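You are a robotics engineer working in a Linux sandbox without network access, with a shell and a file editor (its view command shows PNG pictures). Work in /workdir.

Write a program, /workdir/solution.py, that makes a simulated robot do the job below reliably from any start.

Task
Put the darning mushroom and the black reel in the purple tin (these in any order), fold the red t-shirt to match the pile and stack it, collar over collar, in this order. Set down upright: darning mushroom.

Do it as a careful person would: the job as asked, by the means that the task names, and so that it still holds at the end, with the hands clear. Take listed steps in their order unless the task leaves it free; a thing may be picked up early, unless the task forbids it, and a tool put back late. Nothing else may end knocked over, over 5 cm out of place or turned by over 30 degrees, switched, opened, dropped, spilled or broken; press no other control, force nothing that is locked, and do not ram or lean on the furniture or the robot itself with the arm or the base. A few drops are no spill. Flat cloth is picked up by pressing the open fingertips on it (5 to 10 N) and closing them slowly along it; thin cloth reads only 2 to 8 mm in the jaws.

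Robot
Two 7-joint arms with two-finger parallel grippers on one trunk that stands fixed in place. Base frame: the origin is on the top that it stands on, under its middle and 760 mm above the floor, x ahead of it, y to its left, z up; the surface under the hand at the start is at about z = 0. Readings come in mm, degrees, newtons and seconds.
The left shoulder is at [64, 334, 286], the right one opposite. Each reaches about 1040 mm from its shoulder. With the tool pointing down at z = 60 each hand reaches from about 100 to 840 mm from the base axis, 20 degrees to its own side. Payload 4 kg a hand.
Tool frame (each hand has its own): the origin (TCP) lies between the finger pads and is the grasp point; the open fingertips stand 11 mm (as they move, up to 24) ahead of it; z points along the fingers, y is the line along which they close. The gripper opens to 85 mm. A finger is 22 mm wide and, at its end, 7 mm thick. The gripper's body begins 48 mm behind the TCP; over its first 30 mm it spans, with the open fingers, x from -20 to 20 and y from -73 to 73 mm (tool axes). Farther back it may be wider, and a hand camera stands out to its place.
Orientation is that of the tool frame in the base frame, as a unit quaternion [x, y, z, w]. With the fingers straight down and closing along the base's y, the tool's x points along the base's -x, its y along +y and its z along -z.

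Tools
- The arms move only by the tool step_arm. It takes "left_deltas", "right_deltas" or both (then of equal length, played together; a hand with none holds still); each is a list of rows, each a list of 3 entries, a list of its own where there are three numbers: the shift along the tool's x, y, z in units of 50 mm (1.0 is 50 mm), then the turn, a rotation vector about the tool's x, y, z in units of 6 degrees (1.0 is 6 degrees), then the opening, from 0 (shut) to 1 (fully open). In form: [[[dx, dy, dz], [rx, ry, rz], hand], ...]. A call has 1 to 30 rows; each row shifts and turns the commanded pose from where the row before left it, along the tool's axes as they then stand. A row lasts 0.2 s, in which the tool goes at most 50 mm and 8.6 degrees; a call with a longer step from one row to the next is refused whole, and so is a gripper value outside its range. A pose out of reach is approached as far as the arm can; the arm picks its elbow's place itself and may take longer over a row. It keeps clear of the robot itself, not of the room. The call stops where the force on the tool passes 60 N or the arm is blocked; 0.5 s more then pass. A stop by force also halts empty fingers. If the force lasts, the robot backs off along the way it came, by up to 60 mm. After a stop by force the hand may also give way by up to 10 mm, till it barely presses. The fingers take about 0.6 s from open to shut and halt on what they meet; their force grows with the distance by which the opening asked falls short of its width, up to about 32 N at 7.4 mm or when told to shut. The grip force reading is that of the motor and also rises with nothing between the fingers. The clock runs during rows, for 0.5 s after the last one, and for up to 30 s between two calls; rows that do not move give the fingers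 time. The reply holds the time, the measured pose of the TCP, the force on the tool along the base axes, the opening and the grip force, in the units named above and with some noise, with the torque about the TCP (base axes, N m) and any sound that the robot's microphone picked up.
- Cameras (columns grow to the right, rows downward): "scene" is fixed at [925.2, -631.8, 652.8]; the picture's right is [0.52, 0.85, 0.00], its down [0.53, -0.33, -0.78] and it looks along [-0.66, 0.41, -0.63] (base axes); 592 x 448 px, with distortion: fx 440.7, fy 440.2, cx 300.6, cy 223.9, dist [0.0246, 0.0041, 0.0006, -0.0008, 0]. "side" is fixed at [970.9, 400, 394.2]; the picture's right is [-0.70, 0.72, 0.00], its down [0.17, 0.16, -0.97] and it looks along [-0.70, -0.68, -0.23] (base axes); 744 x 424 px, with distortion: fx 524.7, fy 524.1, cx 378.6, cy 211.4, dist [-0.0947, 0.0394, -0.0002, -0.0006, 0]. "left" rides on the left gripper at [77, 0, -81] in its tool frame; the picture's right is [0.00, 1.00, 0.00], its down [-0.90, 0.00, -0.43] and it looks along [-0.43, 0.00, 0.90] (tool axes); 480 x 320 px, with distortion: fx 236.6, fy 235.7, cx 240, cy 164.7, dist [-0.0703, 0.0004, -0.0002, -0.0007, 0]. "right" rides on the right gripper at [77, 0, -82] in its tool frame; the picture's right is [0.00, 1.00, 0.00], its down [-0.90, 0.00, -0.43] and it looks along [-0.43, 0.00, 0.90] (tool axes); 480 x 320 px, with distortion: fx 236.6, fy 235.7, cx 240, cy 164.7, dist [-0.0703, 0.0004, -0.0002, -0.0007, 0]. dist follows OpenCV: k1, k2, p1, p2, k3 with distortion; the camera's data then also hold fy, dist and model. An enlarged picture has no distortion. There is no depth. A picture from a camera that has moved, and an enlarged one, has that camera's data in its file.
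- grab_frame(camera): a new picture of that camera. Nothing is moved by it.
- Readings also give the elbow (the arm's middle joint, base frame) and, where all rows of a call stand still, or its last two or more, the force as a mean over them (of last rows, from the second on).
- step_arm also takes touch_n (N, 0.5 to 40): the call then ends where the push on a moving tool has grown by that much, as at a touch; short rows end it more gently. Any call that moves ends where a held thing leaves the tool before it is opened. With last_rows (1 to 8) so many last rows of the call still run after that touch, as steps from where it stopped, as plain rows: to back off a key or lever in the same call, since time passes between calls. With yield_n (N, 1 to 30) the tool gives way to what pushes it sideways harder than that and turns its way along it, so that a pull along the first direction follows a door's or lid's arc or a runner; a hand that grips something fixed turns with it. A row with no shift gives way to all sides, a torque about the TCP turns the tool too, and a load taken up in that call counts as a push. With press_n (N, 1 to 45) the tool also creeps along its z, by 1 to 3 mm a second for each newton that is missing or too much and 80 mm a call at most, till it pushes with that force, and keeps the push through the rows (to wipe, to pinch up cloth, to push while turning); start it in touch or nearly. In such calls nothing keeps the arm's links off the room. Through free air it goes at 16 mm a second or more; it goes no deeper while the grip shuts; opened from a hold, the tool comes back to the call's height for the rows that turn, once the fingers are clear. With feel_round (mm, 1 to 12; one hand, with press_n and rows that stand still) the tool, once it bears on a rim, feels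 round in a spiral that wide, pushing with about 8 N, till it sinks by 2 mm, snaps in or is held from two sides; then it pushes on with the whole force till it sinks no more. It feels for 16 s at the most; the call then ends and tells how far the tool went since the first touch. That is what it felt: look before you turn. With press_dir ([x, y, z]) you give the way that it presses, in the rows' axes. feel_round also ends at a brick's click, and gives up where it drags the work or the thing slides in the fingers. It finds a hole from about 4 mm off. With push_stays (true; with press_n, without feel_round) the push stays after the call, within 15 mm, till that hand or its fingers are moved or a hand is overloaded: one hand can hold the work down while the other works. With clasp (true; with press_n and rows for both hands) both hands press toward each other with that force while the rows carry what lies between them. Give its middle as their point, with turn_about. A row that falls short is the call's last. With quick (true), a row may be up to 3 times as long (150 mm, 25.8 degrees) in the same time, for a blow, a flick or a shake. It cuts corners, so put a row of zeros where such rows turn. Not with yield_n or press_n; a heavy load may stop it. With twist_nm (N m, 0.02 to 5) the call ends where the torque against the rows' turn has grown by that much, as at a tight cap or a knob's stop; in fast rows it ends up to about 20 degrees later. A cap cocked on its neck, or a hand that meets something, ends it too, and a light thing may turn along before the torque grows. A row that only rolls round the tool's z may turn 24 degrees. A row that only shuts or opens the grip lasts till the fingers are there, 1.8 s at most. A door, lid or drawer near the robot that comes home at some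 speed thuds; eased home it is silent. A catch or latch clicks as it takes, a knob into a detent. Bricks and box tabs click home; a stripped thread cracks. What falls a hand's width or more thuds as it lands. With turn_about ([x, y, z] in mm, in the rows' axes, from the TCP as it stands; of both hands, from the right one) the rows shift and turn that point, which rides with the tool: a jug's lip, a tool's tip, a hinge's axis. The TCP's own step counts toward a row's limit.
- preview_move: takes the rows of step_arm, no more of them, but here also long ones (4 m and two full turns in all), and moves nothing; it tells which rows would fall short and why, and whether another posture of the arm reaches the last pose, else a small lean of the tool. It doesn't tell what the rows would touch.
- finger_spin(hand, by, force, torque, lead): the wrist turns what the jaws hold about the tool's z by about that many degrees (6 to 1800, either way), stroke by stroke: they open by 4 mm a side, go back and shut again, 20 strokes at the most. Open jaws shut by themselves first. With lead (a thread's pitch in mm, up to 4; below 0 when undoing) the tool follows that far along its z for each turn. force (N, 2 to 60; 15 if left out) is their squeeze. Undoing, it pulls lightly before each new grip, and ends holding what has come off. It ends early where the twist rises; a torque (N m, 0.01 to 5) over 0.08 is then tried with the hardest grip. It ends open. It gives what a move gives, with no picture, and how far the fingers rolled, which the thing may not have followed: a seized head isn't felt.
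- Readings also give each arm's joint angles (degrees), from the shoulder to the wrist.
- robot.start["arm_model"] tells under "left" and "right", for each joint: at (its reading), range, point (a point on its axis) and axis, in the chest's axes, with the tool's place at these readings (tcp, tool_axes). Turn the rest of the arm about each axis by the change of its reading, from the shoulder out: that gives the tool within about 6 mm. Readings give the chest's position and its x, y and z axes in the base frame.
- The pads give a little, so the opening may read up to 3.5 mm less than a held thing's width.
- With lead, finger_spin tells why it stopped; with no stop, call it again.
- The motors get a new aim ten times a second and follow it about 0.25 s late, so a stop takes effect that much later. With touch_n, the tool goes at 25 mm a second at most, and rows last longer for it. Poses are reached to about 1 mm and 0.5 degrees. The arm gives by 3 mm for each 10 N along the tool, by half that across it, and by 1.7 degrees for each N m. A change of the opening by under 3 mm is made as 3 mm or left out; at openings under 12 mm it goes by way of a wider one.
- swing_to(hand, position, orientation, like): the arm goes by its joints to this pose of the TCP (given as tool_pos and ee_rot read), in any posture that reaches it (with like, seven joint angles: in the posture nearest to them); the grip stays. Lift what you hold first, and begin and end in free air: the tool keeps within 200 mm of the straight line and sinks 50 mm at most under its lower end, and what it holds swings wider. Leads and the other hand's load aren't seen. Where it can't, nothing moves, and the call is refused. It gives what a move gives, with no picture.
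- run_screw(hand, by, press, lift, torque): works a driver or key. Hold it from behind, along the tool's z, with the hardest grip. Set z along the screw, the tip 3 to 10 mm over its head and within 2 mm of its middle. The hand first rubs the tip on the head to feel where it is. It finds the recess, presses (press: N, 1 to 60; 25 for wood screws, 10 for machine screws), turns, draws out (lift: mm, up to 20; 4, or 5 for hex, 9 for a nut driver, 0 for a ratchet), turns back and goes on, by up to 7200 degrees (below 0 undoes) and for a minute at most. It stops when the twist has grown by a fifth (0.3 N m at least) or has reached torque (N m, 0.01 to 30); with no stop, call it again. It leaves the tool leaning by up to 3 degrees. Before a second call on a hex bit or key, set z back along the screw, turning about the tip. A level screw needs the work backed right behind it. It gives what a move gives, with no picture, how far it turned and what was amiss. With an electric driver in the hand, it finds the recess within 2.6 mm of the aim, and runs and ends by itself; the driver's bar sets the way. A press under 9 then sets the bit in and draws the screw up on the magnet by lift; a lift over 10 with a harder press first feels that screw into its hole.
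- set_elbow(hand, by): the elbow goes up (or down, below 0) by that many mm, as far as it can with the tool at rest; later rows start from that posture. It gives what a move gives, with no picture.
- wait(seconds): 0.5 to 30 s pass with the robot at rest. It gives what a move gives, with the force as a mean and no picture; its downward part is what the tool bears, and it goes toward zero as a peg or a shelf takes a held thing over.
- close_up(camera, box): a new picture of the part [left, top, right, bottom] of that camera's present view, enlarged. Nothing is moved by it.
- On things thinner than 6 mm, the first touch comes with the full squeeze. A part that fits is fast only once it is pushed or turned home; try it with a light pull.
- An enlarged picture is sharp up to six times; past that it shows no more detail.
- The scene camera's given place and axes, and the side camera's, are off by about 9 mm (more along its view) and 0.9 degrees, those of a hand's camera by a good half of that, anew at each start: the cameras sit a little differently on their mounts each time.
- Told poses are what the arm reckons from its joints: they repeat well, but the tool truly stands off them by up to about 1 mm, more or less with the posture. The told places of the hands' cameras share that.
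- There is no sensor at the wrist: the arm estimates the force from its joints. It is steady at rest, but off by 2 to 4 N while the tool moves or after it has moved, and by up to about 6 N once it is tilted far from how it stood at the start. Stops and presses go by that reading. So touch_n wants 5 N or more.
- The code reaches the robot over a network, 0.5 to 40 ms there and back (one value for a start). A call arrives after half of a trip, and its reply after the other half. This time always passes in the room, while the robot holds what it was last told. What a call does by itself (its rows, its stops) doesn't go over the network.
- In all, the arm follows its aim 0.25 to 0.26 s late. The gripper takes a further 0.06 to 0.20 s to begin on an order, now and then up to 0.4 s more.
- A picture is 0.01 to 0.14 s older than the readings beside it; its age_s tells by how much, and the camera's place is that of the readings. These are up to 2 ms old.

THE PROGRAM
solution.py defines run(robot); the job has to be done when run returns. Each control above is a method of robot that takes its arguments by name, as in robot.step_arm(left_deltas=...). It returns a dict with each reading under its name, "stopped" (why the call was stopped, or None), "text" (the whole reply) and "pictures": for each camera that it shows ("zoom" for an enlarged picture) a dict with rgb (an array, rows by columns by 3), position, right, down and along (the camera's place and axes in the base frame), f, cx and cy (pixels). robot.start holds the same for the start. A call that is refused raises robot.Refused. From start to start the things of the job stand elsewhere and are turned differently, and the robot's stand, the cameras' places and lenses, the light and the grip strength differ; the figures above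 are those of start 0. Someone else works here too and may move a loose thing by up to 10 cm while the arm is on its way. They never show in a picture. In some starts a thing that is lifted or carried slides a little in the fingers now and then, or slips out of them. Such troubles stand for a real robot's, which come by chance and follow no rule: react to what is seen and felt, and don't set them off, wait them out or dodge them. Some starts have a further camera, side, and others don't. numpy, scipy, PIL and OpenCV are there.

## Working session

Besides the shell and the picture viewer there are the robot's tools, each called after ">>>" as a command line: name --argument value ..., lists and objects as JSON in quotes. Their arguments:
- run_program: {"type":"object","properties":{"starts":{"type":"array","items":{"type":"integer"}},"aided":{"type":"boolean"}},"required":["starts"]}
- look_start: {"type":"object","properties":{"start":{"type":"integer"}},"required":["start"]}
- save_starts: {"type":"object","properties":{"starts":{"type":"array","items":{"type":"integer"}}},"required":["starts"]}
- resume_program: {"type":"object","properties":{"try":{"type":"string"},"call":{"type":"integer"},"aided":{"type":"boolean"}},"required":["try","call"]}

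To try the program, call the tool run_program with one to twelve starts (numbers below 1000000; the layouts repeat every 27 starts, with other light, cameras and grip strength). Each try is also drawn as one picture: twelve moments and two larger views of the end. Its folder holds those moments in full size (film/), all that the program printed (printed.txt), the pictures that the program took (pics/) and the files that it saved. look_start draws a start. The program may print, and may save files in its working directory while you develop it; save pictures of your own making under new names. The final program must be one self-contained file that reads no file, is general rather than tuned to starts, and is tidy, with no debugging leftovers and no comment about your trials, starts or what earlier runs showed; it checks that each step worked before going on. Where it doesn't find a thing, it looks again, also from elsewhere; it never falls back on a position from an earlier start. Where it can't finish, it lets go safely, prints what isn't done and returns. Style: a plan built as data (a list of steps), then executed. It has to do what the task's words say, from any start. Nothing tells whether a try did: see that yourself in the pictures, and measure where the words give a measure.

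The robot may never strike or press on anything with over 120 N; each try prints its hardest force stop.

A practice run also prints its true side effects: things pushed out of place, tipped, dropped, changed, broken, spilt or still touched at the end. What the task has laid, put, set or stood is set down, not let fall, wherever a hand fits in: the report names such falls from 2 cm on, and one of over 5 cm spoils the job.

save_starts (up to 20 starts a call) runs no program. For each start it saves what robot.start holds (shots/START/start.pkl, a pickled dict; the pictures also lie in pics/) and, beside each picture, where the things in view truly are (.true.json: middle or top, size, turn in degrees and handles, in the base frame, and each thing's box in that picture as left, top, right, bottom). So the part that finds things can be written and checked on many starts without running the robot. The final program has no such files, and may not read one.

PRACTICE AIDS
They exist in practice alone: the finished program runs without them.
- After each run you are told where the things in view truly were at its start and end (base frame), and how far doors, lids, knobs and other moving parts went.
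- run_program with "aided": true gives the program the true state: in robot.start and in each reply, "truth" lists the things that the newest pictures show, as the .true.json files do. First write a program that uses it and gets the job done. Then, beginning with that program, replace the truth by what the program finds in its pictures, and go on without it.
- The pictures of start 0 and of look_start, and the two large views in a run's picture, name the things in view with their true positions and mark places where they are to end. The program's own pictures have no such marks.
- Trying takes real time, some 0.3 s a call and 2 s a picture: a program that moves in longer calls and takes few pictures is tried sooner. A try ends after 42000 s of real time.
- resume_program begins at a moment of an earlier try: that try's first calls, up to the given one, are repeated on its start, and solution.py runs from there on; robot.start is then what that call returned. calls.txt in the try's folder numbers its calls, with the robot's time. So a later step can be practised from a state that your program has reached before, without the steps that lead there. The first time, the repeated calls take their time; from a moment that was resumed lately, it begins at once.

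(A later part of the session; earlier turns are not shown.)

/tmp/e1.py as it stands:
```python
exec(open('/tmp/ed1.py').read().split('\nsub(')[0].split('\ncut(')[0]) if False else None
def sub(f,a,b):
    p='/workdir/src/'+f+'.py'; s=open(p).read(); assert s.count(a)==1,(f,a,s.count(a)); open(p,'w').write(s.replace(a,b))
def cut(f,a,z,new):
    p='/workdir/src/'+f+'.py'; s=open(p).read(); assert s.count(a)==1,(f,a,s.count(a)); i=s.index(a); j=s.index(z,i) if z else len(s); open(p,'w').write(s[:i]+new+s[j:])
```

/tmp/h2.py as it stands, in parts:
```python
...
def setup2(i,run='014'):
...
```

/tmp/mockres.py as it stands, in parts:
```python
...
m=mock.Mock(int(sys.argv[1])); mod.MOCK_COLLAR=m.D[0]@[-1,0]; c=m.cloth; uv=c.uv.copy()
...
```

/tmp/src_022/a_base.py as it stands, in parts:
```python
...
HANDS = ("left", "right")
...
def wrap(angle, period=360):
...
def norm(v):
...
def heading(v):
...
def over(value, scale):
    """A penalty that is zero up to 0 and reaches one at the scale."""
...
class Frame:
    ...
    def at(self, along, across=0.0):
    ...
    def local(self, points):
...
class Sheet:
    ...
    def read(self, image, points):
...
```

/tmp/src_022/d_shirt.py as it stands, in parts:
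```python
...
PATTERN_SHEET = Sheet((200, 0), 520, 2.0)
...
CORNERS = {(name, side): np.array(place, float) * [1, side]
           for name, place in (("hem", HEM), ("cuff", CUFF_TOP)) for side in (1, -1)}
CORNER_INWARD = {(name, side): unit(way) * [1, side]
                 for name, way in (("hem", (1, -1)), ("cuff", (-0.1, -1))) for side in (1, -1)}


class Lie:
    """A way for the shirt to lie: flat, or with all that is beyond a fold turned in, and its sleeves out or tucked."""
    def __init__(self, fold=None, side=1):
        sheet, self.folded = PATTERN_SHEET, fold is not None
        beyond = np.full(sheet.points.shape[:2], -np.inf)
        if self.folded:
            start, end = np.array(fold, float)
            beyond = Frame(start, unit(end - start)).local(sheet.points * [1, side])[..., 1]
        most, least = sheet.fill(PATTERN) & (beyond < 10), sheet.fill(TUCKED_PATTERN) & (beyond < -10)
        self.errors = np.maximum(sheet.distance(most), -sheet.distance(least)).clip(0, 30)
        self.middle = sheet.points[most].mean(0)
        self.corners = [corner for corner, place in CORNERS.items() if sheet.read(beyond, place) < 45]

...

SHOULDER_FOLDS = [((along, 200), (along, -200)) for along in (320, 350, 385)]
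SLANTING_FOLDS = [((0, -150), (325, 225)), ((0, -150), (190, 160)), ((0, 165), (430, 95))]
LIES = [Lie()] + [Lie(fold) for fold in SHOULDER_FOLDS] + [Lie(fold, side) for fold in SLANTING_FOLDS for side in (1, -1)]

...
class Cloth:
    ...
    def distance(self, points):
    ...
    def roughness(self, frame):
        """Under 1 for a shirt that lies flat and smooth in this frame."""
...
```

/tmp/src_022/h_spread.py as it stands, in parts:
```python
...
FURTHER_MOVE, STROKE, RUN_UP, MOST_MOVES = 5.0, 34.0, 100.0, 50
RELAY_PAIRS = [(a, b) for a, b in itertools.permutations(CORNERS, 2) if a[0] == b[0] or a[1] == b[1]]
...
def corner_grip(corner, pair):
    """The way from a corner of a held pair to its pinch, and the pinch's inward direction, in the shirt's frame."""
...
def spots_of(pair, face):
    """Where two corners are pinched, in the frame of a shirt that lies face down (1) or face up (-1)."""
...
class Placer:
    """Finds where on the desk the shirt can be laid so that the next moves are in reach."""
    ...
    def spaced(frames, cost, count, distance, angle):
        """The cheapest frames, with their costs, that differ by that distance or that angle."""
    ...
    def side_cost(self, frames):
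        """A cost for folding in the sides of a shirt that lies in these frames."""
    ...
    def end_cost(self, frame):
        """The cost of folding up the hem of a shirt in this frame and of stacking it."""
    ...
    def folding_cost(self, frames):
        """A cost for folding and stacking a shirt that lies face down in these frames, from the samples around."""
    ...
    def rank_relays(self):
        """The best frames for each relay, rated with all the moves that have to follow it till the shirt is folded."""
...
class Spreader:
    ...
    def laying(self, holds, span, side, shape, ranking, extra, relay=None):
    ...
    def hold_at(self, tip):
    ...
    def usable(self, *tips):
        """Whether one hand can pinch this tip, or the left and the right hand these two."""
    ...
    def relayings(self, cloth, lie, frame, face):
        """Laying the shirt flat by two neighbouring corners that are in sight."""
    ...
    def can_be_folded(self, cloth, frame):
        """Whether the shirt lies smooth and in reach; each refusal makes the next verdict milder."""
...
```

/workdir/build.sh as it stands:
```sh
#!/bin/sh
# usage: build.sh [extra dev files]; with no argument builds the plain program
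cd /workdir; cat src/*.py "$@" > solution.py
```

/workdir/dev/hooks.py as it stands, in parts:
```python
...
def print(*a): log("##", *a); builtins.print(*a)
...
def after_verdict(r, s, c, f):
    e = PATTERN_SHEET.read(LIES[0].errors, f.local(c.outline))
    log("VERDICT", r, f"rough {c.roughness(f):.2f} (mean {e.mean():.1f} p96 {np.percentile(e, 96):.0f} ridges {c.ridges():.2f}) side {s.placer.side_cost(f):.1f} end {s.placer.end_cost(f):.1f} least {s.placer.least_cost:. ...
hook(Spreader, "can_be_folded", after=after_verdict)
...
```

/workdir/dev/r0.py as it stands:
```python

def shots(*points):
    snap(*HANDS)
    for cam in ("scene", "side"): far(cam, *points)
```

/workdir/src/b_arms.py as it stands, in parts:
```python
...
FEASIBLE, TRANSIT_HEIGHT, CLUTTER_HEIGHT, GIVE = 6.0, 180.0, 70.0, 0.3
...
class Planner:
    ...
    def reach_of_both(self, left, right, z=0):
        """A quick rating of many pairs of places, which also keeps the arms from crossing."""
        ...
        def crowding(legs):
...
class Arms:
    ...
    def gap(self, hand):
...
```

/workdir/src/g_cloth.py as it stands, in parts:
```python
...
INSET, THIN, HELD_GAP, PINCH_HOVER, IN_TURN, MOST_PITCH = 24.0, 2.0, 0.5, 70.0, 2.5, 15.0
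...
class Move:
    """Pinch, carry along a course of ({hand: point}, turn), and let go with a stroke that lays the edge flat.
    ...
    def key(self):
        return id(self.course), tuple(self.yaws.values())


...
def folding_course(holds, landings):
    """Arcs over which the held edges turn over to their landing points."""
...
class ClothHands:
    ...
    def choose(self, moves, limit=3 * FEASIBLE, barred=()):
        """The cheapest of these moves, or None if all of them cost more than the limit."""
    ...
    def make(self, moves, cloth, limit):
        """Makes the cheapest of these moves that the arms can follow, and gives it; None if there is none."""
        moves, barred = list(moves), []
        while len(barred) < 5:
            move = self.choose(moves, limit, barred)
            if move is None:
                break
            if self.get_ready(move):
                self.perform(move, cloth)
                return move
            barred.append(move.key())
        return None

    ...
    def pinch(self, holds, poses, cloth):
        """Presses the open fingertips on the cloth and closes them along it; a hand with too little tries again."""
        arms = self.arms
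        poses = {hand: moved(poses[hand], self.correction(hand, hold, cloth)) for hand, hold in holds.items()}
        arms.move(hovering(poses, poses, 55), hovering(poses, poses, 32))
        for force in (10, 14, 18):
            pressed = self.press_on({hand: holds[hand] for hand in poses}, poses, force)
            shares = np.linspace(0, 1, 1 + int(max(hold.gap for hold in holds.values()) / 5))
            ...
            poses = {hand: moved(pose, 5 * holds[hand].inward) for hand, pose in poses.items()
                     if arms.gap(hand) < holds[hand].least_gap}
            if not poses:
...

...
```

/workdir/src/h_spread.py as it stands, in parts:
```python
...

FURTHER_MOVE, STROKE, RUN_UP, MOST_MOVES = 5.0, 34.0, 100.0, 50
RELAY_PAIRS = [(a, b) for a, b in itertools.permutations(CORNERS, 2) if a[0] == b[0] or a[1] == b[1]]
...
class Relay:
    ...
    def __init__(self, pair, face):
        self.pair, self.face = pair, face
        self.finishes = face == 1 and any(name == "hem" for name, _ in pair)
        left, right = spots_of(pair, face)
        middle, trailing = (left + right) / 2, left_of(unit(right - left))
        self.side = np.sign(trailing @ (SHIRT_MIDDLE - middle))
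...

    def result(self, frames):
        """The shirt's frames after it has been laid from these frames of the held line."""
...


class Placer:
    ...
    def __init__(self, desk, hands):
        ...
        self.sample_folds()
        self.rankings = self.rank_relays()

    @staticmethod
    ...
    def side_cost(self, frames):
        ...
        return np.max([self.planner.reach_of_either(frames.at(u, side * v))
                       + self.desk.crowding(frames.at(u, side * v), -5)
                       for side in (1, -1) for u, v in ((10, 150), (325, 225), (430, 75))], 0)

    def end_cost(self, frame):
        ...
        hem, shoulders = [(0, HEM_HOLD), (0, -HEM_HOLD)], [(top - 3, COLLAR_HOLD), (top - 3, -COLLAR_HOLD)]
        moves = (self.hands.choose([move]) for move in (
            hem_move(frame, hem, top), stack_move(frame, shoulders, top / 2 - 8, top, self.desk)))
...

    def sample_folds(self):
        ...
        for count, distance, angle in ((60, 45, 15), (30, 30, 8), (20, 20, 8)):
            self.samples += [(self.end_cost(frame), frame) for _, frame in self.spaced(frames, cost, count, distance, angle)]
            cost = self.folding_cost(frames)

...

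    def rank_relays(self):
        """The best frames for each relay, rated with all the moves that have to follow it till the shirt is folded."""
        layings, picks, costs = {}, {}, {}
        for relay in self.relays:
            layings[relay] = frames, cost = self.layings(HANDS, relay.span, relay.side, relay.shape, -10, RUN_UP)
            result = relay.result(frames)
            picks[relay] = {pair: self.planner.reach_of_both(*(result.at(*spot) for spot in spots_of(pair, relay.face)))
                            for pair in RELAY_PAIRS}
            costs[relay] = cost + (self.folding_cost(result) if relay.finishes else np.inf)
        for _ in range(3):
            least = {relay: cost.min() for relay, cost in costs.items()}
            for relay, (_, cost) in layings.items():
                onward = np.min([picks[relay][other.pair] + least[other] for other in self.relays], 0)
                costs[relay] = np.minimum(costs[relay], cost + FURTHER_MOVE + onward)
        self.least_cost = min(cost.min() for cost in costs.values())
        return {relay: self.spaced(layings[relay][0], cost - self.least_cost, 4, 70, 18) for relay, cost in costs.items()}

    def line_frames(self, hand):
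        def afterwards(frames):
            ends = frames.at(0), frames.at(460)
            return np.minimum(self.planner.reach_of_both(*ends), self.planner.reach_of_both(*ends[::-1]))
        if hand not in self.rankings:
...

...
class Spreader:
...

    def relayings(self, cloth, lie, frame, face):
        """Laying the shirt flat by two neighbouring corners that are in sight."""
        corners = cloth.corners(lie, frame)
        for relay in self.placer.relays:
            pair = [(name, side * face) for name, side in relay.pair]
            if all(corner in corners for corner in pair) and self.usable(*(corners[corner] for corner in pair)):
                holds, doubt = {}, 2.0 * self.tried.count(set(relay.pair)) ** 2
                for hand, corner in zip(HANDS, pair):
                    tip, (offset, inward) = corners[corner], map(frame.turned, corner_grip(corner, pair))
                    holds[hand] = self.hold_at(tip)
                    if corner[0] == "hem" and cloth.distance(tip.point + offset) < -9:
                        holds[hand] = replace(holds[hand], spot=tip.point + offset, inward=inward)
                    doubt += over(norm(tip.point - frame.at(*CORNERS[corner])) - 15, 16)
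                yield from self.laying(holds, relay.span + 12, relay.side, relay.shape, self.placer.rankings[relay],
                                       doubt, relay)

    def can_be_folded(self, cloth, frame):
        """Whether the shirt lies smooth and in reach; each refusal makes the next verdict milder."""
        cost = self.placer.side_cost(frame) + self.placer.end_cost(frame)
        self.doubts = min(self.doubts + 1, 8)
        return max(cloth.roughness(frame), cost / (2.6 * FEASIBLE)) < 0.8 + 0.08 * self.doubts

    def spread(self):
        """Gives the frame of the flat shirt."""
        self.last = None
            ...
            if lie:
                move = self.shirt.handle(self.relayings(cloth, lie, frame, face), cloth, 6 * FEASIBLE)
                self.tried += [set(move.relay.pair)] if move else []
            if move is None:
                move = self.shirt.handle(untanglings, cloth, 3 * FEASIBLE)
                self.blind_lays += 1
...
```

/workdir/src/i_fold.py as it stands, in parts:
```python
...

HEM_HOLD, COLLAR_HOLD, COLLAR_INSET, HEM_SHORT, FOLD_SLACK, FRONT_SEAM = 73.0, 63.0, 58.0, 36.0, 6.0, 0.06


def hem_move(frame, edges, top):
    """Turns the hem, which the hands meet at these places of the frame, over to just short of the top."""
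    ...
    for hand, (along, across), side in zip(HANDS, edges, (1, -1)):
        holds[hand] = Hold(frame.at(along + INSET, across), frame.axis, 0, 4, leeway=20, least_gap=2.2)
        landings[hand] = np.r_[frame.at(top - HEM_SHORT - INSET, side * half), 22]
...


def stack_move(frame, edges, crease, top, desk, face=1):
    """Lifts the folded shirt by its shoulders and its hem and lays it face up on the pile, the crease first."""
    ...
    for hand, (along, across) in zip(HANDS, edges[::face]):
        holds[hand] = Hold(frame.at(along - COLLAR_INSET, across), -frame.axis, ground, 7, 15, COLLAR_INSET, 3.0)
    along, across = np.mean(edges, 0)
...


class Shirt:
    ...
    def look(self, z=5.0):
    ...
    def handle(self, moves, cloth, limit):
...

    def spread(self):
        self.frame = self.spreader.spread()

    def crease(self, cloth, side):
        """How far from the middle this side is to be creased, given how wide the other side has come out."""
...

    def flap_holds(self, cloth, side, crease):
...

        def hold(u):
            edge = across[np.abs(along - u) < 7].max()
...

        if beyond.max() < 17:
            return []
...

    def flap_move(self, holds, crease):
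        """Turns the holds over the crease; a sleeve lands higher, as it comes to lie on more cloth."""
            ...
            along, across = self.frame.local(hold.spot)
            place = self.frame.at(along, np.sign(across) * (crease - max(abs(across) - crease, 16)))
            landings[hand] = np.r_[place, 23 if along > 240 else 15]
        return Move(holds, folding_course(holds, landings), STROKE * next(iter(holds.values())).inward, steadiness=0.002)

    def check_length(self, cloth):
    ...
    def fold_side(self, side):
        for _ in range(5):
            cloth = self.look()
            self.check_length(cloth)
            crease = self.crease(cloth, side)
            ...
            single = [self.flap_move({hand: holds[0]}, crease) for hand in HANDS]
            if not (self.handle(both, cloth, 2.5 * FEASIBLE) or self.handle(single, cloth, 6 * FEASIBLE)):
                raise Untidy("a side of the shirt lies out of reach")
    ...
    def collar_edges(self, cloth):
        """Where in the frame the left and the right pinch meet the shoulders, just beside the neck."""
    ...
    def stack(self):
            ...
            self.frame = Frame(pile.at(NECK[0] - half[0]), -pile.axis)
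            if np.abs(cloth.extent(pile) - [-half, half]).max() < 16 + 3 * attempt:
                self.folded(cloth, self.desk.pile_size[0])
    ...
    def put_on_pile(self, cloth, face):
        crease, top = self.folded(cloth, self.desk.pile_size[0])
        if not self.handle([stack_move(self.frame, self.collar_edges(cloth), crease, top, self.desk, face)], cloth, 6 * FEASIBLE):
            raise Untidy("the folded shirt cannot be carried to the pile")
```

```bash
cd /workdir; for r in 016_start13 020_start13; do echo == $r; tail -75 runs/$r/log.txt | grep -E "^  \. (pinch|start|carry)" | sed -E 's/j\[[^]]*\]//g' | cut -c1-170 | tail -26; done; W=520 C=3 python3 dev/pics.py 016 13:104,118,121,128 >/dev/null; ls runs/016_start13 | tail -32
```

```text
== 016_start13
  . pinch t=390.1 n2 [38s] l [692 -196 20 -48 8 -34] F[0 1 1] g51.6  
  . pinch t=391.2 n3 [36s] l [692 -197 12 -48 8 -34] F[0 2 4] g52.0  
  . pinch t=393.1 n7 [88s] l [674 -213 11 -48 8 -33] F[1 2 4] g3.6  
  . pinch t=394.1 n1 [42s] l [674 -214 11 -48 8 -34] F[0 1 5] g17.6  
  . pinch t=395.0 n2 [34s] l [688 -200 21 -48 8 -34] F[0 0 1] g52.8  
  . pinch t=396.1 n3 [32s] l [689 -200 11 -48 8 -34] F[0 1 5] g52.8  
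  . pinch t=398.0 n7 [72s] l [673 -216 10 -48 8 -33] F[2 1 4] g8.1  
  . carry t=400.4 n8 [124s] l [667 -202 26 -48 49 -7] F[0 0 1] g4.8  | r [791 -289 78 -33 16 -30] F[1 0 -1] g52.4  
  . pinch t=401.4 n2 [52s] r [786 -276 46 -33 16 -30] F[1 -1 0] g52.4  
  . pinch t=403.5 n8 [122s] r [787 -276 11 -33 16 -30] F[-1 1 4] g52.4  
  . pinch t=405.4 n7 [112s] r [773 -297 11 -33 16 -31] F[0 2 2] g8.1  
  . carry t=410.9 n19 [255s] l [568 100 268 -45 4 -24] F[0 0 -1] g4.8  | r [676 1 269 -30 18 7] F[-1 1 -2] g5.2  
  . carry t=415.2 n19 [221s] l [350 -2 73 -44 4 -4] F[2 0 2] g4.4  | r [457 -98 77 -29 -21 12] F[-2 3 0] g5.2  
  . pinch t=434.7 n2 [4s] l [323 -30 95 -45 24 -1] F[-1 1 0] g52.0  | r [404 -121 96 -45 -5 29] F[0 2 0] g52.0  
  . pinch t=436.9 n8 [46s] l [324 -30 57 -45 25 -1] F[-2 1 1] g52.0  | r [404 -121 59 -45 -5 29] F[0 2 0] g52.0  
  . pinch t=438.9 n7 [94s] l [340 -14 60 -45 25 -1] F[0 0 2] g3.6  | r [421 -104 60 -45 -5 29] F[-1 1 0] g4.0  
  . pinch t=440.0 n1 [52s] l [340 -14 59 -45 25 -1] F[0 1 0] g17.6  | r [421 -104 59 -45 -5 29] F[-1 2 -1] g17.9  
  . pinch t=440.9 n2 [36s] l [327 -27 70 -45 25 -1] F[0 1 -1] g52.4  | r [407 -118 70 -45 -5 29] F[1 3 -1] g52.0  
  . pinch t=442.1 n3 [42s] l [327 -27 58 -45 25 -1] F[0 1 -1] g52.4  | r [407 -118 58 -45 -5 29] F[0 2 -1] g52.0  
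  . pinch t=444.1 n7 [95s] l [344 -9 57 -45 25 -1] F[0 -1 1] g4.8  | r [425 -101 58 -45 -5 29] F[-2 -1 2] g4.0  
  . pinch t=445.6 n1 [73s] l [344 -9 57 -45 25 -1] F[0 1 2] g17.6  | r [425 -101 58 -45 -5 29] F[0 3 -2] g17.9  
  . pinch t=446.6 n2 [35s] l [330 -23 70 -45 25 -1] F[-2 0 -1] g51.6  | r [411 -114 70 -45 -5 29] F[-1 1 -2] g52.0  
  . pinch t=447.7 n3 [39s] l [331 -23 58 -45 25 -1] F[-2 0 0] g51.6  | r [412 -114 58 -45 -5 29] F[-1 1 0] g52.0  
  . pinch t=449.6 n7 [91s] l [348 -7 57 -45 25 -1] F[-2 0 3] g3.6  | r [427 -98 56 -45 -5 29] F[-3 -3 2] g7.5  
  . pinch t=450.9 n1 [83s] l [347 -7 57 -45 24 -1] F[0 0 1] g18.5  
  . pinch t=451.9 n2 [53s] l [333 -20 70 -45 25 -1] F[0 0 0] g52.4  
== 020_start13
  . start t=355.5 n2 [4s] l [378 -460 38 -51 32 -28] F[0 0 1] g40.8  | r [469 -563 29 -51 5 5] F[-2 1 0] g40.4  
  . start t=357.8 n7 [51s] l [379 -461 11 -51 27 -33] F[0 1 2] g40.8  | r [471 -563 3 -50 1 0] F[0 0 3] g40.4  
  . start t=358.7 n2 [29s] l [379 -461 10 -50 27 -32] F[0 2 7] g40.8  
  . start t=359.7 n2 [26s] r [472 -562 2 -51 1 1] F[0 3 10] g40.8  
  . start t=361.0 n4 [39s] l [377 -462 10 -50 34 -27] F[-2 2 9] g41.2  | r [470 -562 2 -51 6 5] F[-1 2 8] g40.4  
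  . start t=361.9 n1 [26s] l [378 -462 9 -50 31 -29] F[-2 0 8] g41.2  | r [469 -562 0 -51 5 4] F[-2 3 10] g40.8  
  . start t=363.7 n6 [51s] l [380 -459 11 -51 34 -26] F[-4 -2 10] g20.4  | r [477 -558 2 -51 8 7] F[-3 0 7] g20.0  
  . start t=365.0 n3 [41s] l [388 -453 11 -50 39 -23] F[-4 -5 11] g10.4  | r [481 -555 2 -51 13 10] F[-2 -1 6] g9.6  
  . start t=366.7 n3 [59s] l [394 -449 10 -51 39 -22] F[-3 -3 10] g3.6  | r [483 -553 3 -51 12 10] F[-3 -1 6] g5.2  
  . start t=368.3 n4 [49s] l [420 -408 74 -50 21 -20] F[-1 0 1] g3.2  | r [510 -522 82 -51 0 7] F[0 1 0] g4.8  
  . start t=371.3 n10 [82s] l [582 -276 144 -51 14 -21] F[-1 1 1] g3.2  | r [675 -389 143 -51 0 7] F[-1 1 -1] g4.8  
  . start t=374.1 n7 [91s] l [676 -199 30 -51 16 -33] F[-1 0 1] g3.2  | r [769 -313 27 -51 10 1] F[-2 0 -1] g4.8  
  . start t=407.4 n2 [4s] l [693 -190 38 -47 21 -38] F[0 1 1] g52.8  | r [790 -290 33 -32 10 -18] F[0 -1 1] g52.0  
  . start t=409.3 n7 [63s] l [693 -192 10 -47 28 -31] F[-1 2 7] g52.8  | r [791 -289 6 -32 15 -10] F[-2 -1 7] g52.4  
  . start t=410.7 n4 [82s] l [695 -189 9 -47 23 -37] F[-1 2 8] g53.2  | r [792 -287 3 -32 11 -16] F[-2 -1 8] g52.8  
  . start t=411.4 n1 [43s] l [695 -190 8 -47 24 -36] F[0 2 8] g53.2  | r [792 -288 2 -32 12 -16] F[-2 0 10] g52.8  
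  . start t=413.2 n6 [98s] l [690 -193 11 -47 21 -39] F[3 5 9] g25.6  | r [787 -294 6 -32 9 -20] F[2 4 10] g26.4  
  . start t=414.4 n3 [56s] l [682 -202 11 -47 16 -43] F[5 7 12] g13.7  | r [782 -301 7 -32 6 -24] F[2 2 10] g12.7  
  . start t=415.5 n3 [85s] l [675 -208 10 -47 15 -43] F[4 5 11] g5.2  | r [779 -308 8 -32 6 -25] F[1 1 11] g4.0  
  . start t=418.5 n8 [177s] l [627 -80 256 -47 6 -21] F[-1 1 1] g4.8  | r [730 -184 259 -31 14 7] F[0 1 -1] g3.6  
  . start t=421.8 n12 [112s] l [471 129 217 -44 7 -14] F[0 0 0] g4.8  | r [576 30 218 -28 0 14] F[1 1 -2] g3.6  
  . start t=425.1 n12 [88s] l [351 1 73 -44 4 -4] F[1 0 1] g4.8  | r [456 -99 77 -29 -21 12] F[0 3 -1] g3.6  
p110_pinch_left.pkl
p111_pinch_right.note
p111_pinch_right.pkl
p112_pinch_right.pkl
p113_letgo_scene.pkl
p114_letgo_left.pkl
p115_letgo_right.pkl
p116_letgo_left.pkl
p117_letgo_right.pkl
p118_look_left.note
p118_look_left.pkl
p119_pinch_left.note
p119_pinch_left.pkl
p120_pinch_right.note
p120_pinch_right.pkl
p121_recover_scene.pkl
p122_recover_side.pkl
p123_look_right.pkl
p124_look_right.pkl
p125_look_right.note
p125_look_right.pkl
p126_look_right.pkl
p127_look_right.pkl
p128_look_right.note
p128_look_right.pkl
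p129_face_zright.note
p129_face_zright.pkl
p130_end_scene.pkl
p131_end_side.pkl
pics
printed.txt
solution.py
```

```bash
cd /workdir; cat > /tmp/p2.py <<'EOF'
exec(open('/tmp/e1.py').read())
# pinch: milder verdict on the last attempt
sub('g_cloth','''        for force in (10, 14, 18):
''','''        for force, enough in ((10, 1.0), (14, 1.0), (18, 0.5)):
''')
sub('g_cloth','if arms.gap(hand) < holds[hand].least_gap}','if arms.gap(hand) < max(HELD_GAP, enough * holds[hand].least_gap)}')
sub('g_cloth','''        return id(self.course), tuple(self.yaws.values())
''','''        return id(self.course), self.steadiness, tuple(self.yaws.values())

    def relaxed(self, price=0.0):
        """The move with less weight on steady hands."""
        return replace(self, steadiness=self.steadiness / 4, cost=self.cost + price)
''')
sub('g_cloth','''        moves, barred = list(moves), []
        while len(barred) < 5:''','''        moves, barred = list(moves), []
        moves += [move.relaxed(FEASIBLE) for move in moves if move.steadiness]
        while len(barred) < 6:''')
sub('i_fold','leeway=20, least_gap=2.2','leeway=20, least_gap=3.0')
sub('i_fold','COLLAR_INSET, 3.0)','COLLAR_INSET, 6.2)')
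# spreading
sub('h_spread','FURTHER_MOVE, STROKE, RUN_UP, MOST_MOVES = 5.0, 34.0, 100.0, 50','FURTHER_MOVE, PLEATS, STROKE, RUN_UP, MOST_RELAYS, MOST_MOVES = 5.0, 20.0, 34.0, 100.0, 9, 46')
sub('h_spread','''        self.pair, self.face = pair, face
        self.finishes = face == 1 and any(name == "hem" for name, _ in pair)
''','''        self.pair, self.face = pair, face
        self.kind = pair[0][0] if pair[0][0] == pair[1][0] else "side"
        self.finishes = face == 1 and self.kind == "hem"
''')
sub('h_spread','''    def result(self, frames):''','''    def leaves_smooth(self, smooth):
        """Hanging from the cuffs shakes pleats out, hanging from the hem keeps them, and from a side makes them."""
        return self.kind == "cuff" or self.kind == "hem" and smooth

    def result(self, frames):''')
sub('h_spread','''                       + self.desk.crowding(frames.at(u, side * v), -5)
                       for side in (1, -1) for u, v in ((10, 150), (325, 225), (430, 75))], 0)''','''                       + self.desk.crowding(frames.at(u, side * v), -5)
                       for side in (1, -1) for u, v in ((10, 150), (325, 225), (440, 70))], 0)''')
sub('h_spread','moves = (self.hands.choose([move]) for move in (','moves = (self.hands.choose([move.relaxed()]) for move in (')
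sub('h_spread','''            self.samples += [(self.end_cost(frame), frame) for _, frame in self.spaced(frames, cost, count, distance, angle)]
''','''            chosen = self.spaced(frames, cost, count, distance, angle)
            self.samples += [(self.end_cost(frame), frame) for _, frame in chosen]
''')
cut('h_spread','    def rank_relays(self):','    def line_frames','''    def rank_relays(self):
        """The best frames for each relay of a smooth or a pleated shirt, rated with all the moves that must follow."""
        layings, picks, costs = {}, {}, {}
        for relay in self.relays:
            layings[relay] = frames, cost = self.layings(HANDS, relay.span, relay.side, relay.shape, -10, RUN_UP)
            result = relay.result(frames)
            picks[relay] = {pair: self.planner.reach_of_both(*(result.at(*spot) for spot in spots_of(pair, relay.face)))
                            for pair in RELAY_PAIRS}
            costs[relay, True] = cost + (self.folding_cost(result) if relay.finishes else np.inf)
            costs[relay, False] = costs[relay, True] + PLEATS
        for _ in range(4):
            least = {key: cost.min() for key, cost in costs.items()}
            for relay, smooth in costs:
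                onward = np.min([picks[relay][other.pair] + least[other, relay.leaves_smooth(smooth)]
                                 for other in self.relays], 0)
                costs[relay, smooth] = np.minimum(costs[relay, smooth], layings[relay][1] + FURTHER_MOVE + onward)
        least = {smooth: min(costs[relay, smooth].min() for relay in self.relays) for smooth in (True, False)}
        return {(relay, smooth): self.spaced(layings[relay][0], cost - least[smooth], 4, 70, 18)
                for (relay, smooth), cost in costs.items()}

''')
sub('h_spread','''        self.rankings = self.rank_relays()
''','''        self.least_cost = min(cost + self.side_cost(frame) for cost, frame in self.samples)
        self.rankings = self.rank_relays()
''')
cut('h_spread','    def relayings(self','    def can_be_folded','''    def relayings(self, cloth, lie, frame, face):
        """Laying the shirt flat by two neighbouring corners that are in sight."""
        corners = cloth.corners(lie, frame)
        smooth = lie.level if lie.folded else cloth.roughness(frame) < self.tolerance()
        for relay in self.placer.relays:
            pair = [(name, side * face) for name, side in relay.pair]
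            if all(corner in corners for corner in pair) and self.usable(*(corners[corner] for corner in pair)):
                repeats = len(list(itertools.takewhile(relay.kind.__eq__, reversed(self.tried))))
                holds, doubt = {}, (2.0 if smooth and relay.kind == "hem" else 8.0) * repeats
                for hand, corner in zip(HANDS, pair):
                    tip, (offset, inward) = corners[corner], map(frame.turned, corner_grip(corner, pair))
                    holds[hand] = self.hold_at(tip)
                    if corner[0] == "hem" and cloth.distance(tip.point + offset) < -9:
                        holds[hand] = replace(holds[hand], spot=tip.point + offset, inward=inward)
                    doubt += over(norm(tip.point - frame.at(*CORNERS[corner])) - 15, 20)
                yield from self.laying(holds, relay.span + 12, relay.side, relay.shape,
                                       self.placer.rankings[relay, smooth], doubt, relay)

    def tolerance(self):
        return 0.9 + 0.1 * min(self.doubts, 5)

''')
cut('h_spread','    def can_be_folded','    def spread','''    def can_be_folded(self, cloth, frame):
        """Whether the shirt lies smooth and in reach; each refusal makes the next verdict milder."""
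        cost = self.placer.side_cost(frame) + self.placer.end_cost(frame)
        good = max(cloth.roughness(frame), cost / (self.placer.least_cost + 2 * FEASIBLE)) < self.tolerance()
        self.doubts += not good
        return good

''')
sub('h_spread','''            if lie:
                move = self.shirt.handle(self.relayings(cloth, lie, frame, face), cloth, 6 * FEASIBLE)
                self.tried += [set(move.relay.pair)] if move else []
''','''            if lie and len(self.tried) < MOST_RELAYS:
                move = self.shirt.handle(self.relayings(cloth, lie, frame, face), cloth, 6 * FEASIBLE)
                self.tried += [move.relay.kind] if move else []
''')
sub('d_shirt','''        sheet, self.folded = PATTERN_SHEET, fold is not None
''','''        sheet, self.folded, self.level = PATTERN_SHEET, fold is not None, fold in SHOULDER_FOLDS
''')
s=open('/workdir/src/d_shirt.py').read()
blk='''SHOULDER_FOLDS = [((along, 200), (along, -200)) for along in (320, 350, 385)]
SLANTING_FOLDS = [((0, -150), (325, 225)), ((0, -150), (190, 160)), ((0, 165), (430, 95))]
'''
sub('d_shirt',blk,'')
sub('d_shirt','''for name, way in (("hem", (1, -1)), ("cuff", (-0.1, -1))) for side in (1, -1)}
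''','''for name, way in (("hem", (1, -1)), ("cuff", (-0.1, -1))) for side in (1, -1)}
'''+blk)
sub('d_shirt','LIES = [Lie()] + [Lie(fold) for fold in SHOULDER_FOLDS] + [Lie(fold, side) for fold in SLANTING_FOLDS for side in (1, -1)]','LIES = [Lie(), *map(Lie, SHOULDER_FOLDS), *(Lie(fold, side) for fold in SLANTING_FOLDS for side in (1, -1))]')
# side folds
sub('i_fold','''HEM_HOLD, COLLAR_HOLD, COLLAR_INSET, HEM_SHORT, FOLD_SLACK, FRONT_SEAM = 73.0, 63.0, 58.0, 36.0, 6.0, 0.06
''','''HEM_HOLD, COLLAR_HOLD, COLLAR_INSET, HEM_SHORT, FRONT_SEAM = 73.0, 63.0, 58.0, 36.0, 0.06

# Where along the shirt a side crease is gauged, and how much cloth a fold needs to spare there.
CREASE_GAUGES, FOLD_SLACKS = (70.0, 320.0), (1.0, 13.0)
''')
cut('i_fold','    def crease(self','        def hold(u):','''    def creases(self, cloth, side):
        """How far from the middle this side is to be creased, given how wide the other side has come out."""
        half = self.desk.pile_size[1] / 2 - 2
        along, across = (self.frame.local(cloth.outline) * [1, -side]).T
        others = np.array([np.median(across[(np.abs(along - u) < 50) & (across > 0)]) for u in CREASE_GAUGES])
        return half + np.where(others < half + 35, (half - others).clip(-7, 10), 0)

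    def flap_holds(self, cloth, side, creases, allowance):
        """Holds on what lies beyond the side crease: the sleeve and the hem's corner, or else the farthest bulge."""
        along, across = (self.frame.local(cloth.outline) * [1, side]).T
        beyond = across - np.interp(along, CREASE_GAUGES, creases)

''')
sub('i_fold','if beyond.max() < 17:','if beyond.max() < allowance:')
cut('i_fold','    def flap_move(self','            place = self.frame.at(along, np.sign','''    def flap_move(self, holds, creases):
        """Turns the holds over the crease; a sleeve lands higher, as it comes to lie on more cloth."""
        landings = {}
        for hand, hold in holds.items():
            along, across = self.frame.local(hold.spot)
            crease = np.interp(along, CREASE_GAUGES, creases + FOLD_SLACKS)
''')
sub('i_fold','''        return Move(holds, folding_course(holds, landings), STROKE * next(iter(holds.values())).inward, steadiness=0.002)''','''        stroke = STROKE * next(iter(holds.values())).inward
        return Move(holds, folding_course(holds, landings), stroke, steadiness=0.002)''')
cut('i_fold','        for _ in range(5):\n            cloth = self.look()\n            self.check_length','            if not (self.handle(both','''        for allowance in (20, 20, 22, 28, 34):
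            cloth = self.look()
            self.check_length(cloth)
            creases = self.creases(cloth, side)
            holds = self.flap_holds(cloth, side, creases, allowance)
            if not holds:
                return
            both = [self.flap_move(dict(zip(HANDS, order)), creases) for order in itertools.permutations(holds, 2)]
            single = [self.flap_move({hand: holds[0]}, creases) for hand in HANDS]
''')
sub('i_fold','< 16 + 3 * attempt:','< 22 + 2 * attempt:')
sub('i_fold','''        if not self.handle([stack_move(self.frame, self.collar_edges(cloth), crease, top, self.desk, face)], cloth, 6 * FEASIBLE):''','''        move = stack_move(self.frame, self.collar_edges(cloth), crease, top, self.desk, face)
        if not self.handle([move], cloth, 6 * FEASIBLE):''')
EOF
python3 /tmp/p2.py; cat dev/folds.py | head -40; python3 dev/folds.py 016 1 9 10 11 13 14 17 18 19 21 22 23 2>&1 | tail -50
```

```text
# folds.py RUN starts : the looks of the folding steps in the shirt's frame, with holds (x) and landings (o)
import sys,re; sys.path.insert(0,'/workdir/dev')
from relays import *
px=int(os.environ.get('PX',190)); ims=[]; C=int(os.environ.get('C',8))
for s in sys.argv[2].split(','):
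    r=f'/workdir/runs/{sys.argv[1]}_start{s}'; on=False; T=[]; fr=None; step=''
    for l in open(r+'/log.txt'):
        if l.startswith('DESK'): m=re.match(r'DESK (\[.*?\]) (-?\d+)',l); pile=S.Frame(np.array(eval(m[1]),float),S.toward(int(m[2])))
        if l.startswith('LIE (0'): m=re.match(r'LIE \(0, (\[.*?\]), (-?\d+)',l); fr=S.Frame(np.array(eval(m[1]),float),S.toward(int(m[2]))); 
        if l.startswith('STEP'): on=True; step=''.join(l.split()[1:]).replace('fold_','')
        if l.startswith('TRY'): on=False
        if l.startswith('LOOK') and on:
            t=truth(view(r+'/'+l.split()[1]))
            if T and t is not None and T[-1]['t'] is not None and np.abs(t-T[-1]['t']).max()<5 and not T[-1]['m']: T.pop()
            T.append(dict(f=r+'/'+l.split()[1],fr=fr,step=step,m=[],t=t,g=''))
        if l.startswith('CHOSE cost') and on: T[-1]['m']=re.findall(r'(left|right) (\[.*?\]) in (-?\d+) -> (\[.*?\])',l); T[-1]['step']=step
        if l.startswith('  . pinch') and on: T[-1]['g']=','.join(re.findall(r' g([\d.]+)',l))
    for d in T:
        fr=d['fr']
        if d['t'] is not None and d['t'][4,2]>45: fr=S.Frame(pile.at(-220),pile.axis)
        im,P,_=top(d['f'],fr.origin,fr.axis,px,(-50,490,270))
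        for w in (-95,95):
            for u in (0,110,220,330,440): cv2.circle(im,P(fr.at(u,w)),1,(0,0,0),-1)
        for h,a,i,b in d['m']: cv2.drawMarker(im,P(eval(a)),(255,255,0),1,6); cv2.circle(im,P(eval(b)),3,(255,255,0),1)
        ims.append(label(im,f"{s}/{os.path.basename(d['f'])[1:4]} {d['step']} {d['g']}",10))
    while len(ims)%C and os.environ.get('ROWS'): ims.append(ims[0]*0)
show(ims,C,.8)
```

```bash
cd /workdir; sed -i 's/log("VERDICT", r, f"rough/log("VERDICT", r, f"doubts {s.doubts} rough/' dev/hooks.py; ./build.sh dev/hooks.py dev/res.py dev/r0.py dev/r1.py; python3 /tmp/mockres.py 13 416 -506 39 strip 2>&1 | tail -12; cat > /tmp/h3.py <<'EOF'
import sys; sys.path.insert(0,'/tmp'); from h2 import *
for i in map(int,sys.argv[1:]):
    d,H=setup2(i,'016'); t=time.time(); P=S.Placer(d,H); print('start',i,'cpu',round(time.time()-t),'least',round(P.least_cost,1))
    a0=S.heading(d.pile.axis); I=lambda v:np.rint(v).astype(int).tolist(); D=lambda p:I(d.pile.local(p)+[404,280]); A=lambda v:I(S.wrap(S.heading(v)-a0))
    c=lambda m:m and round(m.cost,1)
    for sm in (True,False):
      print(' smooth',sm)
      for r in sorted(P.relays,key=lambda r:P.rankings[r,sm][0][0])[:9]:
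        k,fr=P.rankings[r,sm][0]; res=r.result(fr)
        print('  ',' '.join(f'{n[0]}{s:+d}' for n,s in r.pair),'f%+d'%r.face,'rank %.1f'%k,'shirt',D(res.origin),A(res.axis),*(('quick %.1f'%P.folding_cost(res),'side %.1f'%P.side_cost(res),'end %.1f'%P.end_cost(res),c(H.choose([S.hem_move(res,[(0,73),(0,-73)],440)],99)),c(H.choose([S.stack_move(res,[(433,63),(433,-63)],212,440,d)],99))) if r.finishes else ()))
EOF
(python3 /tmp/h3.py 1 11 > /tmp/o1 &  python3 /tmp/h3.py 13 22 > /tmp/o2; wait); cat /tmp/o1 /tmp/o2
```

```text
  . start t=65.4 n11 [0s] l [485 131 219 105 7 -28] F[0 0 0] g3.5 j[8 18 2 106 -36 51 -89] | r [577 44 219 -29 14 0] F[0 0 0] g3.5 j[41 39 1 63 9 67 -72] 
  . start t=68.3 n12 [0s] l [362 -1 76 82 -4 -30] F[0 0 0] g3.5 j[18 32 -13 121 -54 27 -61] | r [453 -87 73 -29 11 -6] F[0 0 0] g3.5 j[43 33 5 107 14 37 -79] 
  . letgo t=71.0 n11 [0s] l [318 -47 142 82 -4 -30] F[0 0 0] g30.0 j[36 22 -2 120 -51 33 -77] | r [410 -134 139 -29 11 -6] F[0 0 0] g30.0 j[40 20 2 114 15 43 -78] 
  . look t=71.7 n1 [0s] r [410 -134 180 -29 11 -6] F[0 0 0] g30.0 j[39 16 1 110 14 50 -75] 
  . look t=73.9 swing [0s] l [440 330 420 0 0 0] F[0 0 0] g30.0 j[0 10 0 71 0 100 0] like[0 10 0 71 0 100 0]
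  . look t=76.1 swing [0s] r [415 33 299 -50 8 -10] F[0 0 0] g30.0 j[56 29 4 66 11 88 -103] like[54 30 0 65 0 88 -104]
  . look t=76.8 n1 [0s] l [440 330 420 0 0 0] F[0 0 0] g30.0 j[0 10 0 71 0 100 0] | r [415 33 299 -50 8 -10] F[0 0 0] g40.0 j[56 29 4 66 11 88 -103] 
  . look t=79.0 swing [0s] r [423 51 299 -49 9 -10] F[0 0 0] g40.0 j[56 32 4 61 11 89 -102] like[54 32 0 61 0 90 -103]
LOOK p011_look_right.pkl t=79.0 wall=7 spread 0.17 truth [[370, 0, 51], [471, -78, 51], [570, 15, 51], [480, 114, 51], [436, -15, 51]] 0 0
RESULT [[-60, -87], [113, 87]]
END t 79.0 wall 7

start 1 cpu 59 least 7.3
 smooth True
   h+1 h-1 f+1 rank 0.0 shirt [124, -220] 28 quick 10.4 side 0.8 end 9.6 10.0 1.6
   c+1 c-1 f-1 rank 5.3 shirt [501, -118] -172
   c+1 c-1 f+1 rank 6.4 shirt [104, -64] -32
   h+1 h-1 f-1 rank 10.6 shirt [485, -127] 178
   c+1 h+1 f+1 rank 12.6 shirt [112, -286] 52
   h-1 c-1 f+1 rank 13.5 shirt [248, 124] -86
   c+1 h+1 f-1 rank 14.9 shirt [367, -358] 114
   c-1 h-1 f-1 rank 15.8 shirt [356, -344] 102
   h-1 h+1 f-1 rank 16.1 shirt [256, 123] -92
 smooth False
   c+1 c-1 f-1 rank 0.0 shirt [501, -118] -172
   c+1 c-1 f+1 rank 1.1 shirt [104, -64] -32
   h+1 h-1 f+1 rank 5.9 shirt [55, -81] -12 quick 30.6 side 0.6 end 30.0 None 1.6
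   c+1 h+1 f+1 rank 7.3 shirt [112, -286] 52
   h-1 c-1 f+1 rank 8.2 shirt [248, 124] -86
   c+1 h+1 f-1 rank 9.6 shirt [367, -358] 114
   c-1 h-1 f-1 rank 10.6 shirt [356, -344] 102
   h+1 h-1 f-1 rank 11.2 shirt [485, -127] 178
   h+1 c+1 f+1 rank 11.4 shirt [311, 98] -98
start 11 cpu 34 least 9.8
 smooth True
   h+1 h-1 f+1 rank 0.0 shirt [103, -97] -3 quick 12.8 side 0.5 end 9.5 9.8 1.7
   c+1 c-1 f-1 rank 6.4 shirt [530, -140] 177
   c+1 c-1 f+1 rank 11.2 shirt [62, 16] -53
   h+1 h-1 f-1 rank 13.2 shirt [395, -369] 127
   h-1 c-1 f+1 rank 16.3 shirt [273, 137] -87
   c-1 c+1 f-1 rank 18.9 shirt [335, 52] -103
   c-1 h-1 f-1 rank 19.2 shirt [194, -295] 71
   c-1 h-1 f+1 rank 20.2 shirt [135, -312] 53
   c+1 h+1 f+1 rank 20.8 shirt [154, -312] 61
 smooth False
   c+1 c-1 f-1 rank 0.0 shirt [530, -140] 177
   c+1 c-1 f+1 rank 4.7 shirt [62, 16] -53
   h+1 h-1 f+1 rank 8.6 shirt [104, -69] -13 quick 17.0 side 1.0 end 13.4 13.9 5.3
   h-1 c-1 f+1 rank 9.9 shirt [273, 137] -87
   h+1 h-1 f-1 rank 11.4 shirt [395, -369] 127
   c-1 c+1 f-1 rank 12.4 shirt [335, 52] -103
   c-1 h-1 f-1 rank 12.8 shirt [194, -295] 71
   c-1 h-1 f+1 rank 13.8 shirt [135, -312] 53
   c+1 h+1 f+1 rank 14.4 shirt [154, -312] 61
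start 13 cpu 70 least 9.6
 smooth True
   h+1 h-1 f+1 rank 0.0 shirt [17, -47] -7 quick 12.8 side 0.1 end 9.4 3.8 11.7
   c+1 c-1 f+1 rank 7.1 shirt [125, -48] -37
   c+1 c-1 f-1 rank 10.8 shirt [439, -101] -177
   h+1 h-1 f-1 rank 11.8 shirt [484, -222] 163
   c-1 h-1 f-1 rank 18.7 shirt [159, -310] 77
   h-1 h+1 f+1 rank 18.9 shirt [484, -222] 163 quick 30.6 side 0.6 end 30.0 None None
   c+1 h+1 f-1 rank 20.1 shirt [347, -384] 99
   c-1 c+1 f+1 rank 20.3 shirt [432, -9] -167
   h-1 c-1 f+1 rank 22.5 shirt [116, 108] -71
 smooth False
   c+1 c-1 f+1 rank 0.0 shirt [125, -48] -37
   c+1 c-1 f-1 rank 3.7 shirt [439, -101] -177
   h+1 h-1 f+1 rank 9.7 shirt [19, -9] -17 quick 13.4 side 0.1 end 11.5 6.4 14.5
   h+1 h-1 f-1 rank 11.5 shirt [484, -222] 163
   c-1 h-1 f-1 rank 11.6 shirt [159, -310] 77
   c+1 h+1 f-1 rank 13.0 shirt [347, -384] 99
   c-1 c+1 f+1 rank 13.2 shirt [432, -9] -167
   h-1 c-1 f+1 rank 15.4 shirt [116, 108] -71
   h-1 c-1 f-1 rank 17.8 shirt [455, -39] -163
start 22 cpu 58 least 6.1
 smooth True
   h+1 h-1 f+1 rank 0.0 shirt [108, -38] -24 quick 10.6 side 0.4 end 9.6 15.6 1.5
   c+1 c-1 f-1 rank 5.3 shirt [477, -133] -174
   c+1 c-1 f+1 rank 6.2 shirt [107, -29] -24
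   h+1 h-1 f-1 rank 10.6 shirt [478, -223] 156
   c+1 h+1 f+1 rank 12.7 shirt [66, -271] 40
   h-1 c-1 f+1 rank 13.5 shirt [253, 113] -88
   c-1 h-1 f-1 rank 14.4 shirt [353, -334] 100
   h-1 h+1 f-1 rank 14.7 shirt [257, 112] -84
   c+1 h+1 f-1 rank 14.8 shirt [340, -346] 112
 smooth False
   c+1 c-1 f-1 rank 0.0 shirt [477, -133] -174
   c+1 c-1 f+1 rank 0.9 shirt [107, -29] -24
   h+1 h-1 f+1 rank 5.9 shirt [59, -39] -14 quick 29.5 side 0.5 end 30.0 74.1 1.5
   c+1 h+1 f+1 rank 7.4 shirt [66, -271] 40
   h-1 c-1 f+1 rank 8.2 shirt [253, 113] -88
   c-1 h-1 f-1 rank 9.1 shirt [353, -334] 100
   c+1 h+1 f-1 rank 9.5 shirt [340, -346] 112
   h+1 c+1 f+1 rank 11.3 shirt [350, 60] -110
   h+1 h-1 f-1 rank 11.4 shirt [478, -223] 156
```

```bash
cd /workdir; ./build.sh dev/hooks.py dev/res.py dev/r0.py dev/r1.py
```

```text
(no output)
```

>>> resume_program --try "016_start13" --call 235 --aided true

```text
start 13: the program ran to its end; ended at 438 s after 100 calls; force stops 0; side effects: none; picture: runs/023_start13/film.png
truly, at the start (base frame, mm): darning mushroom middle [199.0, -119.0, 41.0], turned 135.0 degrees; purple tin top [311.0, -191.0, 13.0], turned 135.0 degrees; black reel middle [221.0, -47.0, 29.0], turned 135.0 degrees; red t-shirt middle [688.0, -363.0, 35.0], its own corners (two of the hem, then the upper outer ends) [[714.0, -398.0, 1.0], [665.0, -377.0, 2.0], [600.0, -288.0, 1.0], [757.0, -350.0, 1.0]], the middle of its top edge [668.0, -341.0, 56.0], 18% lying open; bottle cap middle [351.0, -717.0, 185.0], turned 147.0 degrees; water bottle middle [351.0, -717.0, 94.0], turned 147.0 degrees; butterfly ornament middle [112.0, -741.0, 295.0], turned 135.0 degrees; folded yellow t-shirt middle [442.0, -2.0, 40.0],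 turned 136.0 degrees; crumpled tissue middle [320.0, -629.0, 8.0], its own corners [[343.0, -640.0, 0.0], [324.0, -607.0, 0.0], [301.0, -620.0, 0.0], [315.0, -656.0, 0.0]], 56% lying open; tub lid middle [339.0, -834.0, 115.0], turned 139.0 degrees; folded teal t-shirt middle [437.0, 5.0, 19.0], turned 134.0 degrees; white pile board middle [440.0, 3.0, 5.0], turned 135.0 degrees; aerial cable end middle [-10.0, -599.0, 363.0]; tissue pack middle [210.0, -715.0, 26.0]; bead loop middle [456.0, -751.0, 5.0], turned to 0.0 degrees (shut -35.0, open 35.0); purple tin middle [311.0, -191.0, 27.0], turned 135.0 degrees
truly, at the end (base frame, mm): darning mushroom middle [332.0, -215.0, 45.0], turned 135.0 degrees; purple tin top [311.0, -191.0, 13.0], turned 135.0 degrees; black reel middle [287.0, -168.0, 33.0], turned 117.0 degrees; red t-shirt middle [450.0, 3.0, 64.0], its own corners (two of the hem, then the upper outer ends) [[413.0, -93.0, 66.0], [332.0, -39.0, 63.0], [465.0, 12.0, 72.0], [459.0, 2.0, 56.0]], the middle of its top edge [384.0, -74.0, 60.0], 27% lying open; folded yellow t-shirt middle [442.0, -2.0, 40.0], turned 136.0 degrees; folded teal t-shirt middle [437.0, 5.0, 19.0], turned 134.0 degrees; white pile board middle [440.0, 3.0, 5.0], turned 135.0 degrees
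truly, parts that move: bead loop turns from -35 (shut) to 35 (open) degrees: 0 at the start, 0 to 0 on the way, 0 at the end; door key turns from -35 (shut) to 35 (open) degrees: 0 at the start, 0 to 0 on the way, 0 at the end; blue door tag turns from -35 (shut) to 35 (open) degrees: -0 at the start, -0 to -0 on the way, -0 at the end; black door tag turns from -35 (shut) to 35 (open) degrees: -0 at the start, -0 to -0 on the way, -0 at the end; key fob turns from -35 (shut) to 35 (open) degrees: -0 at the start, -0 to -0 on the way, -0 at the end
```

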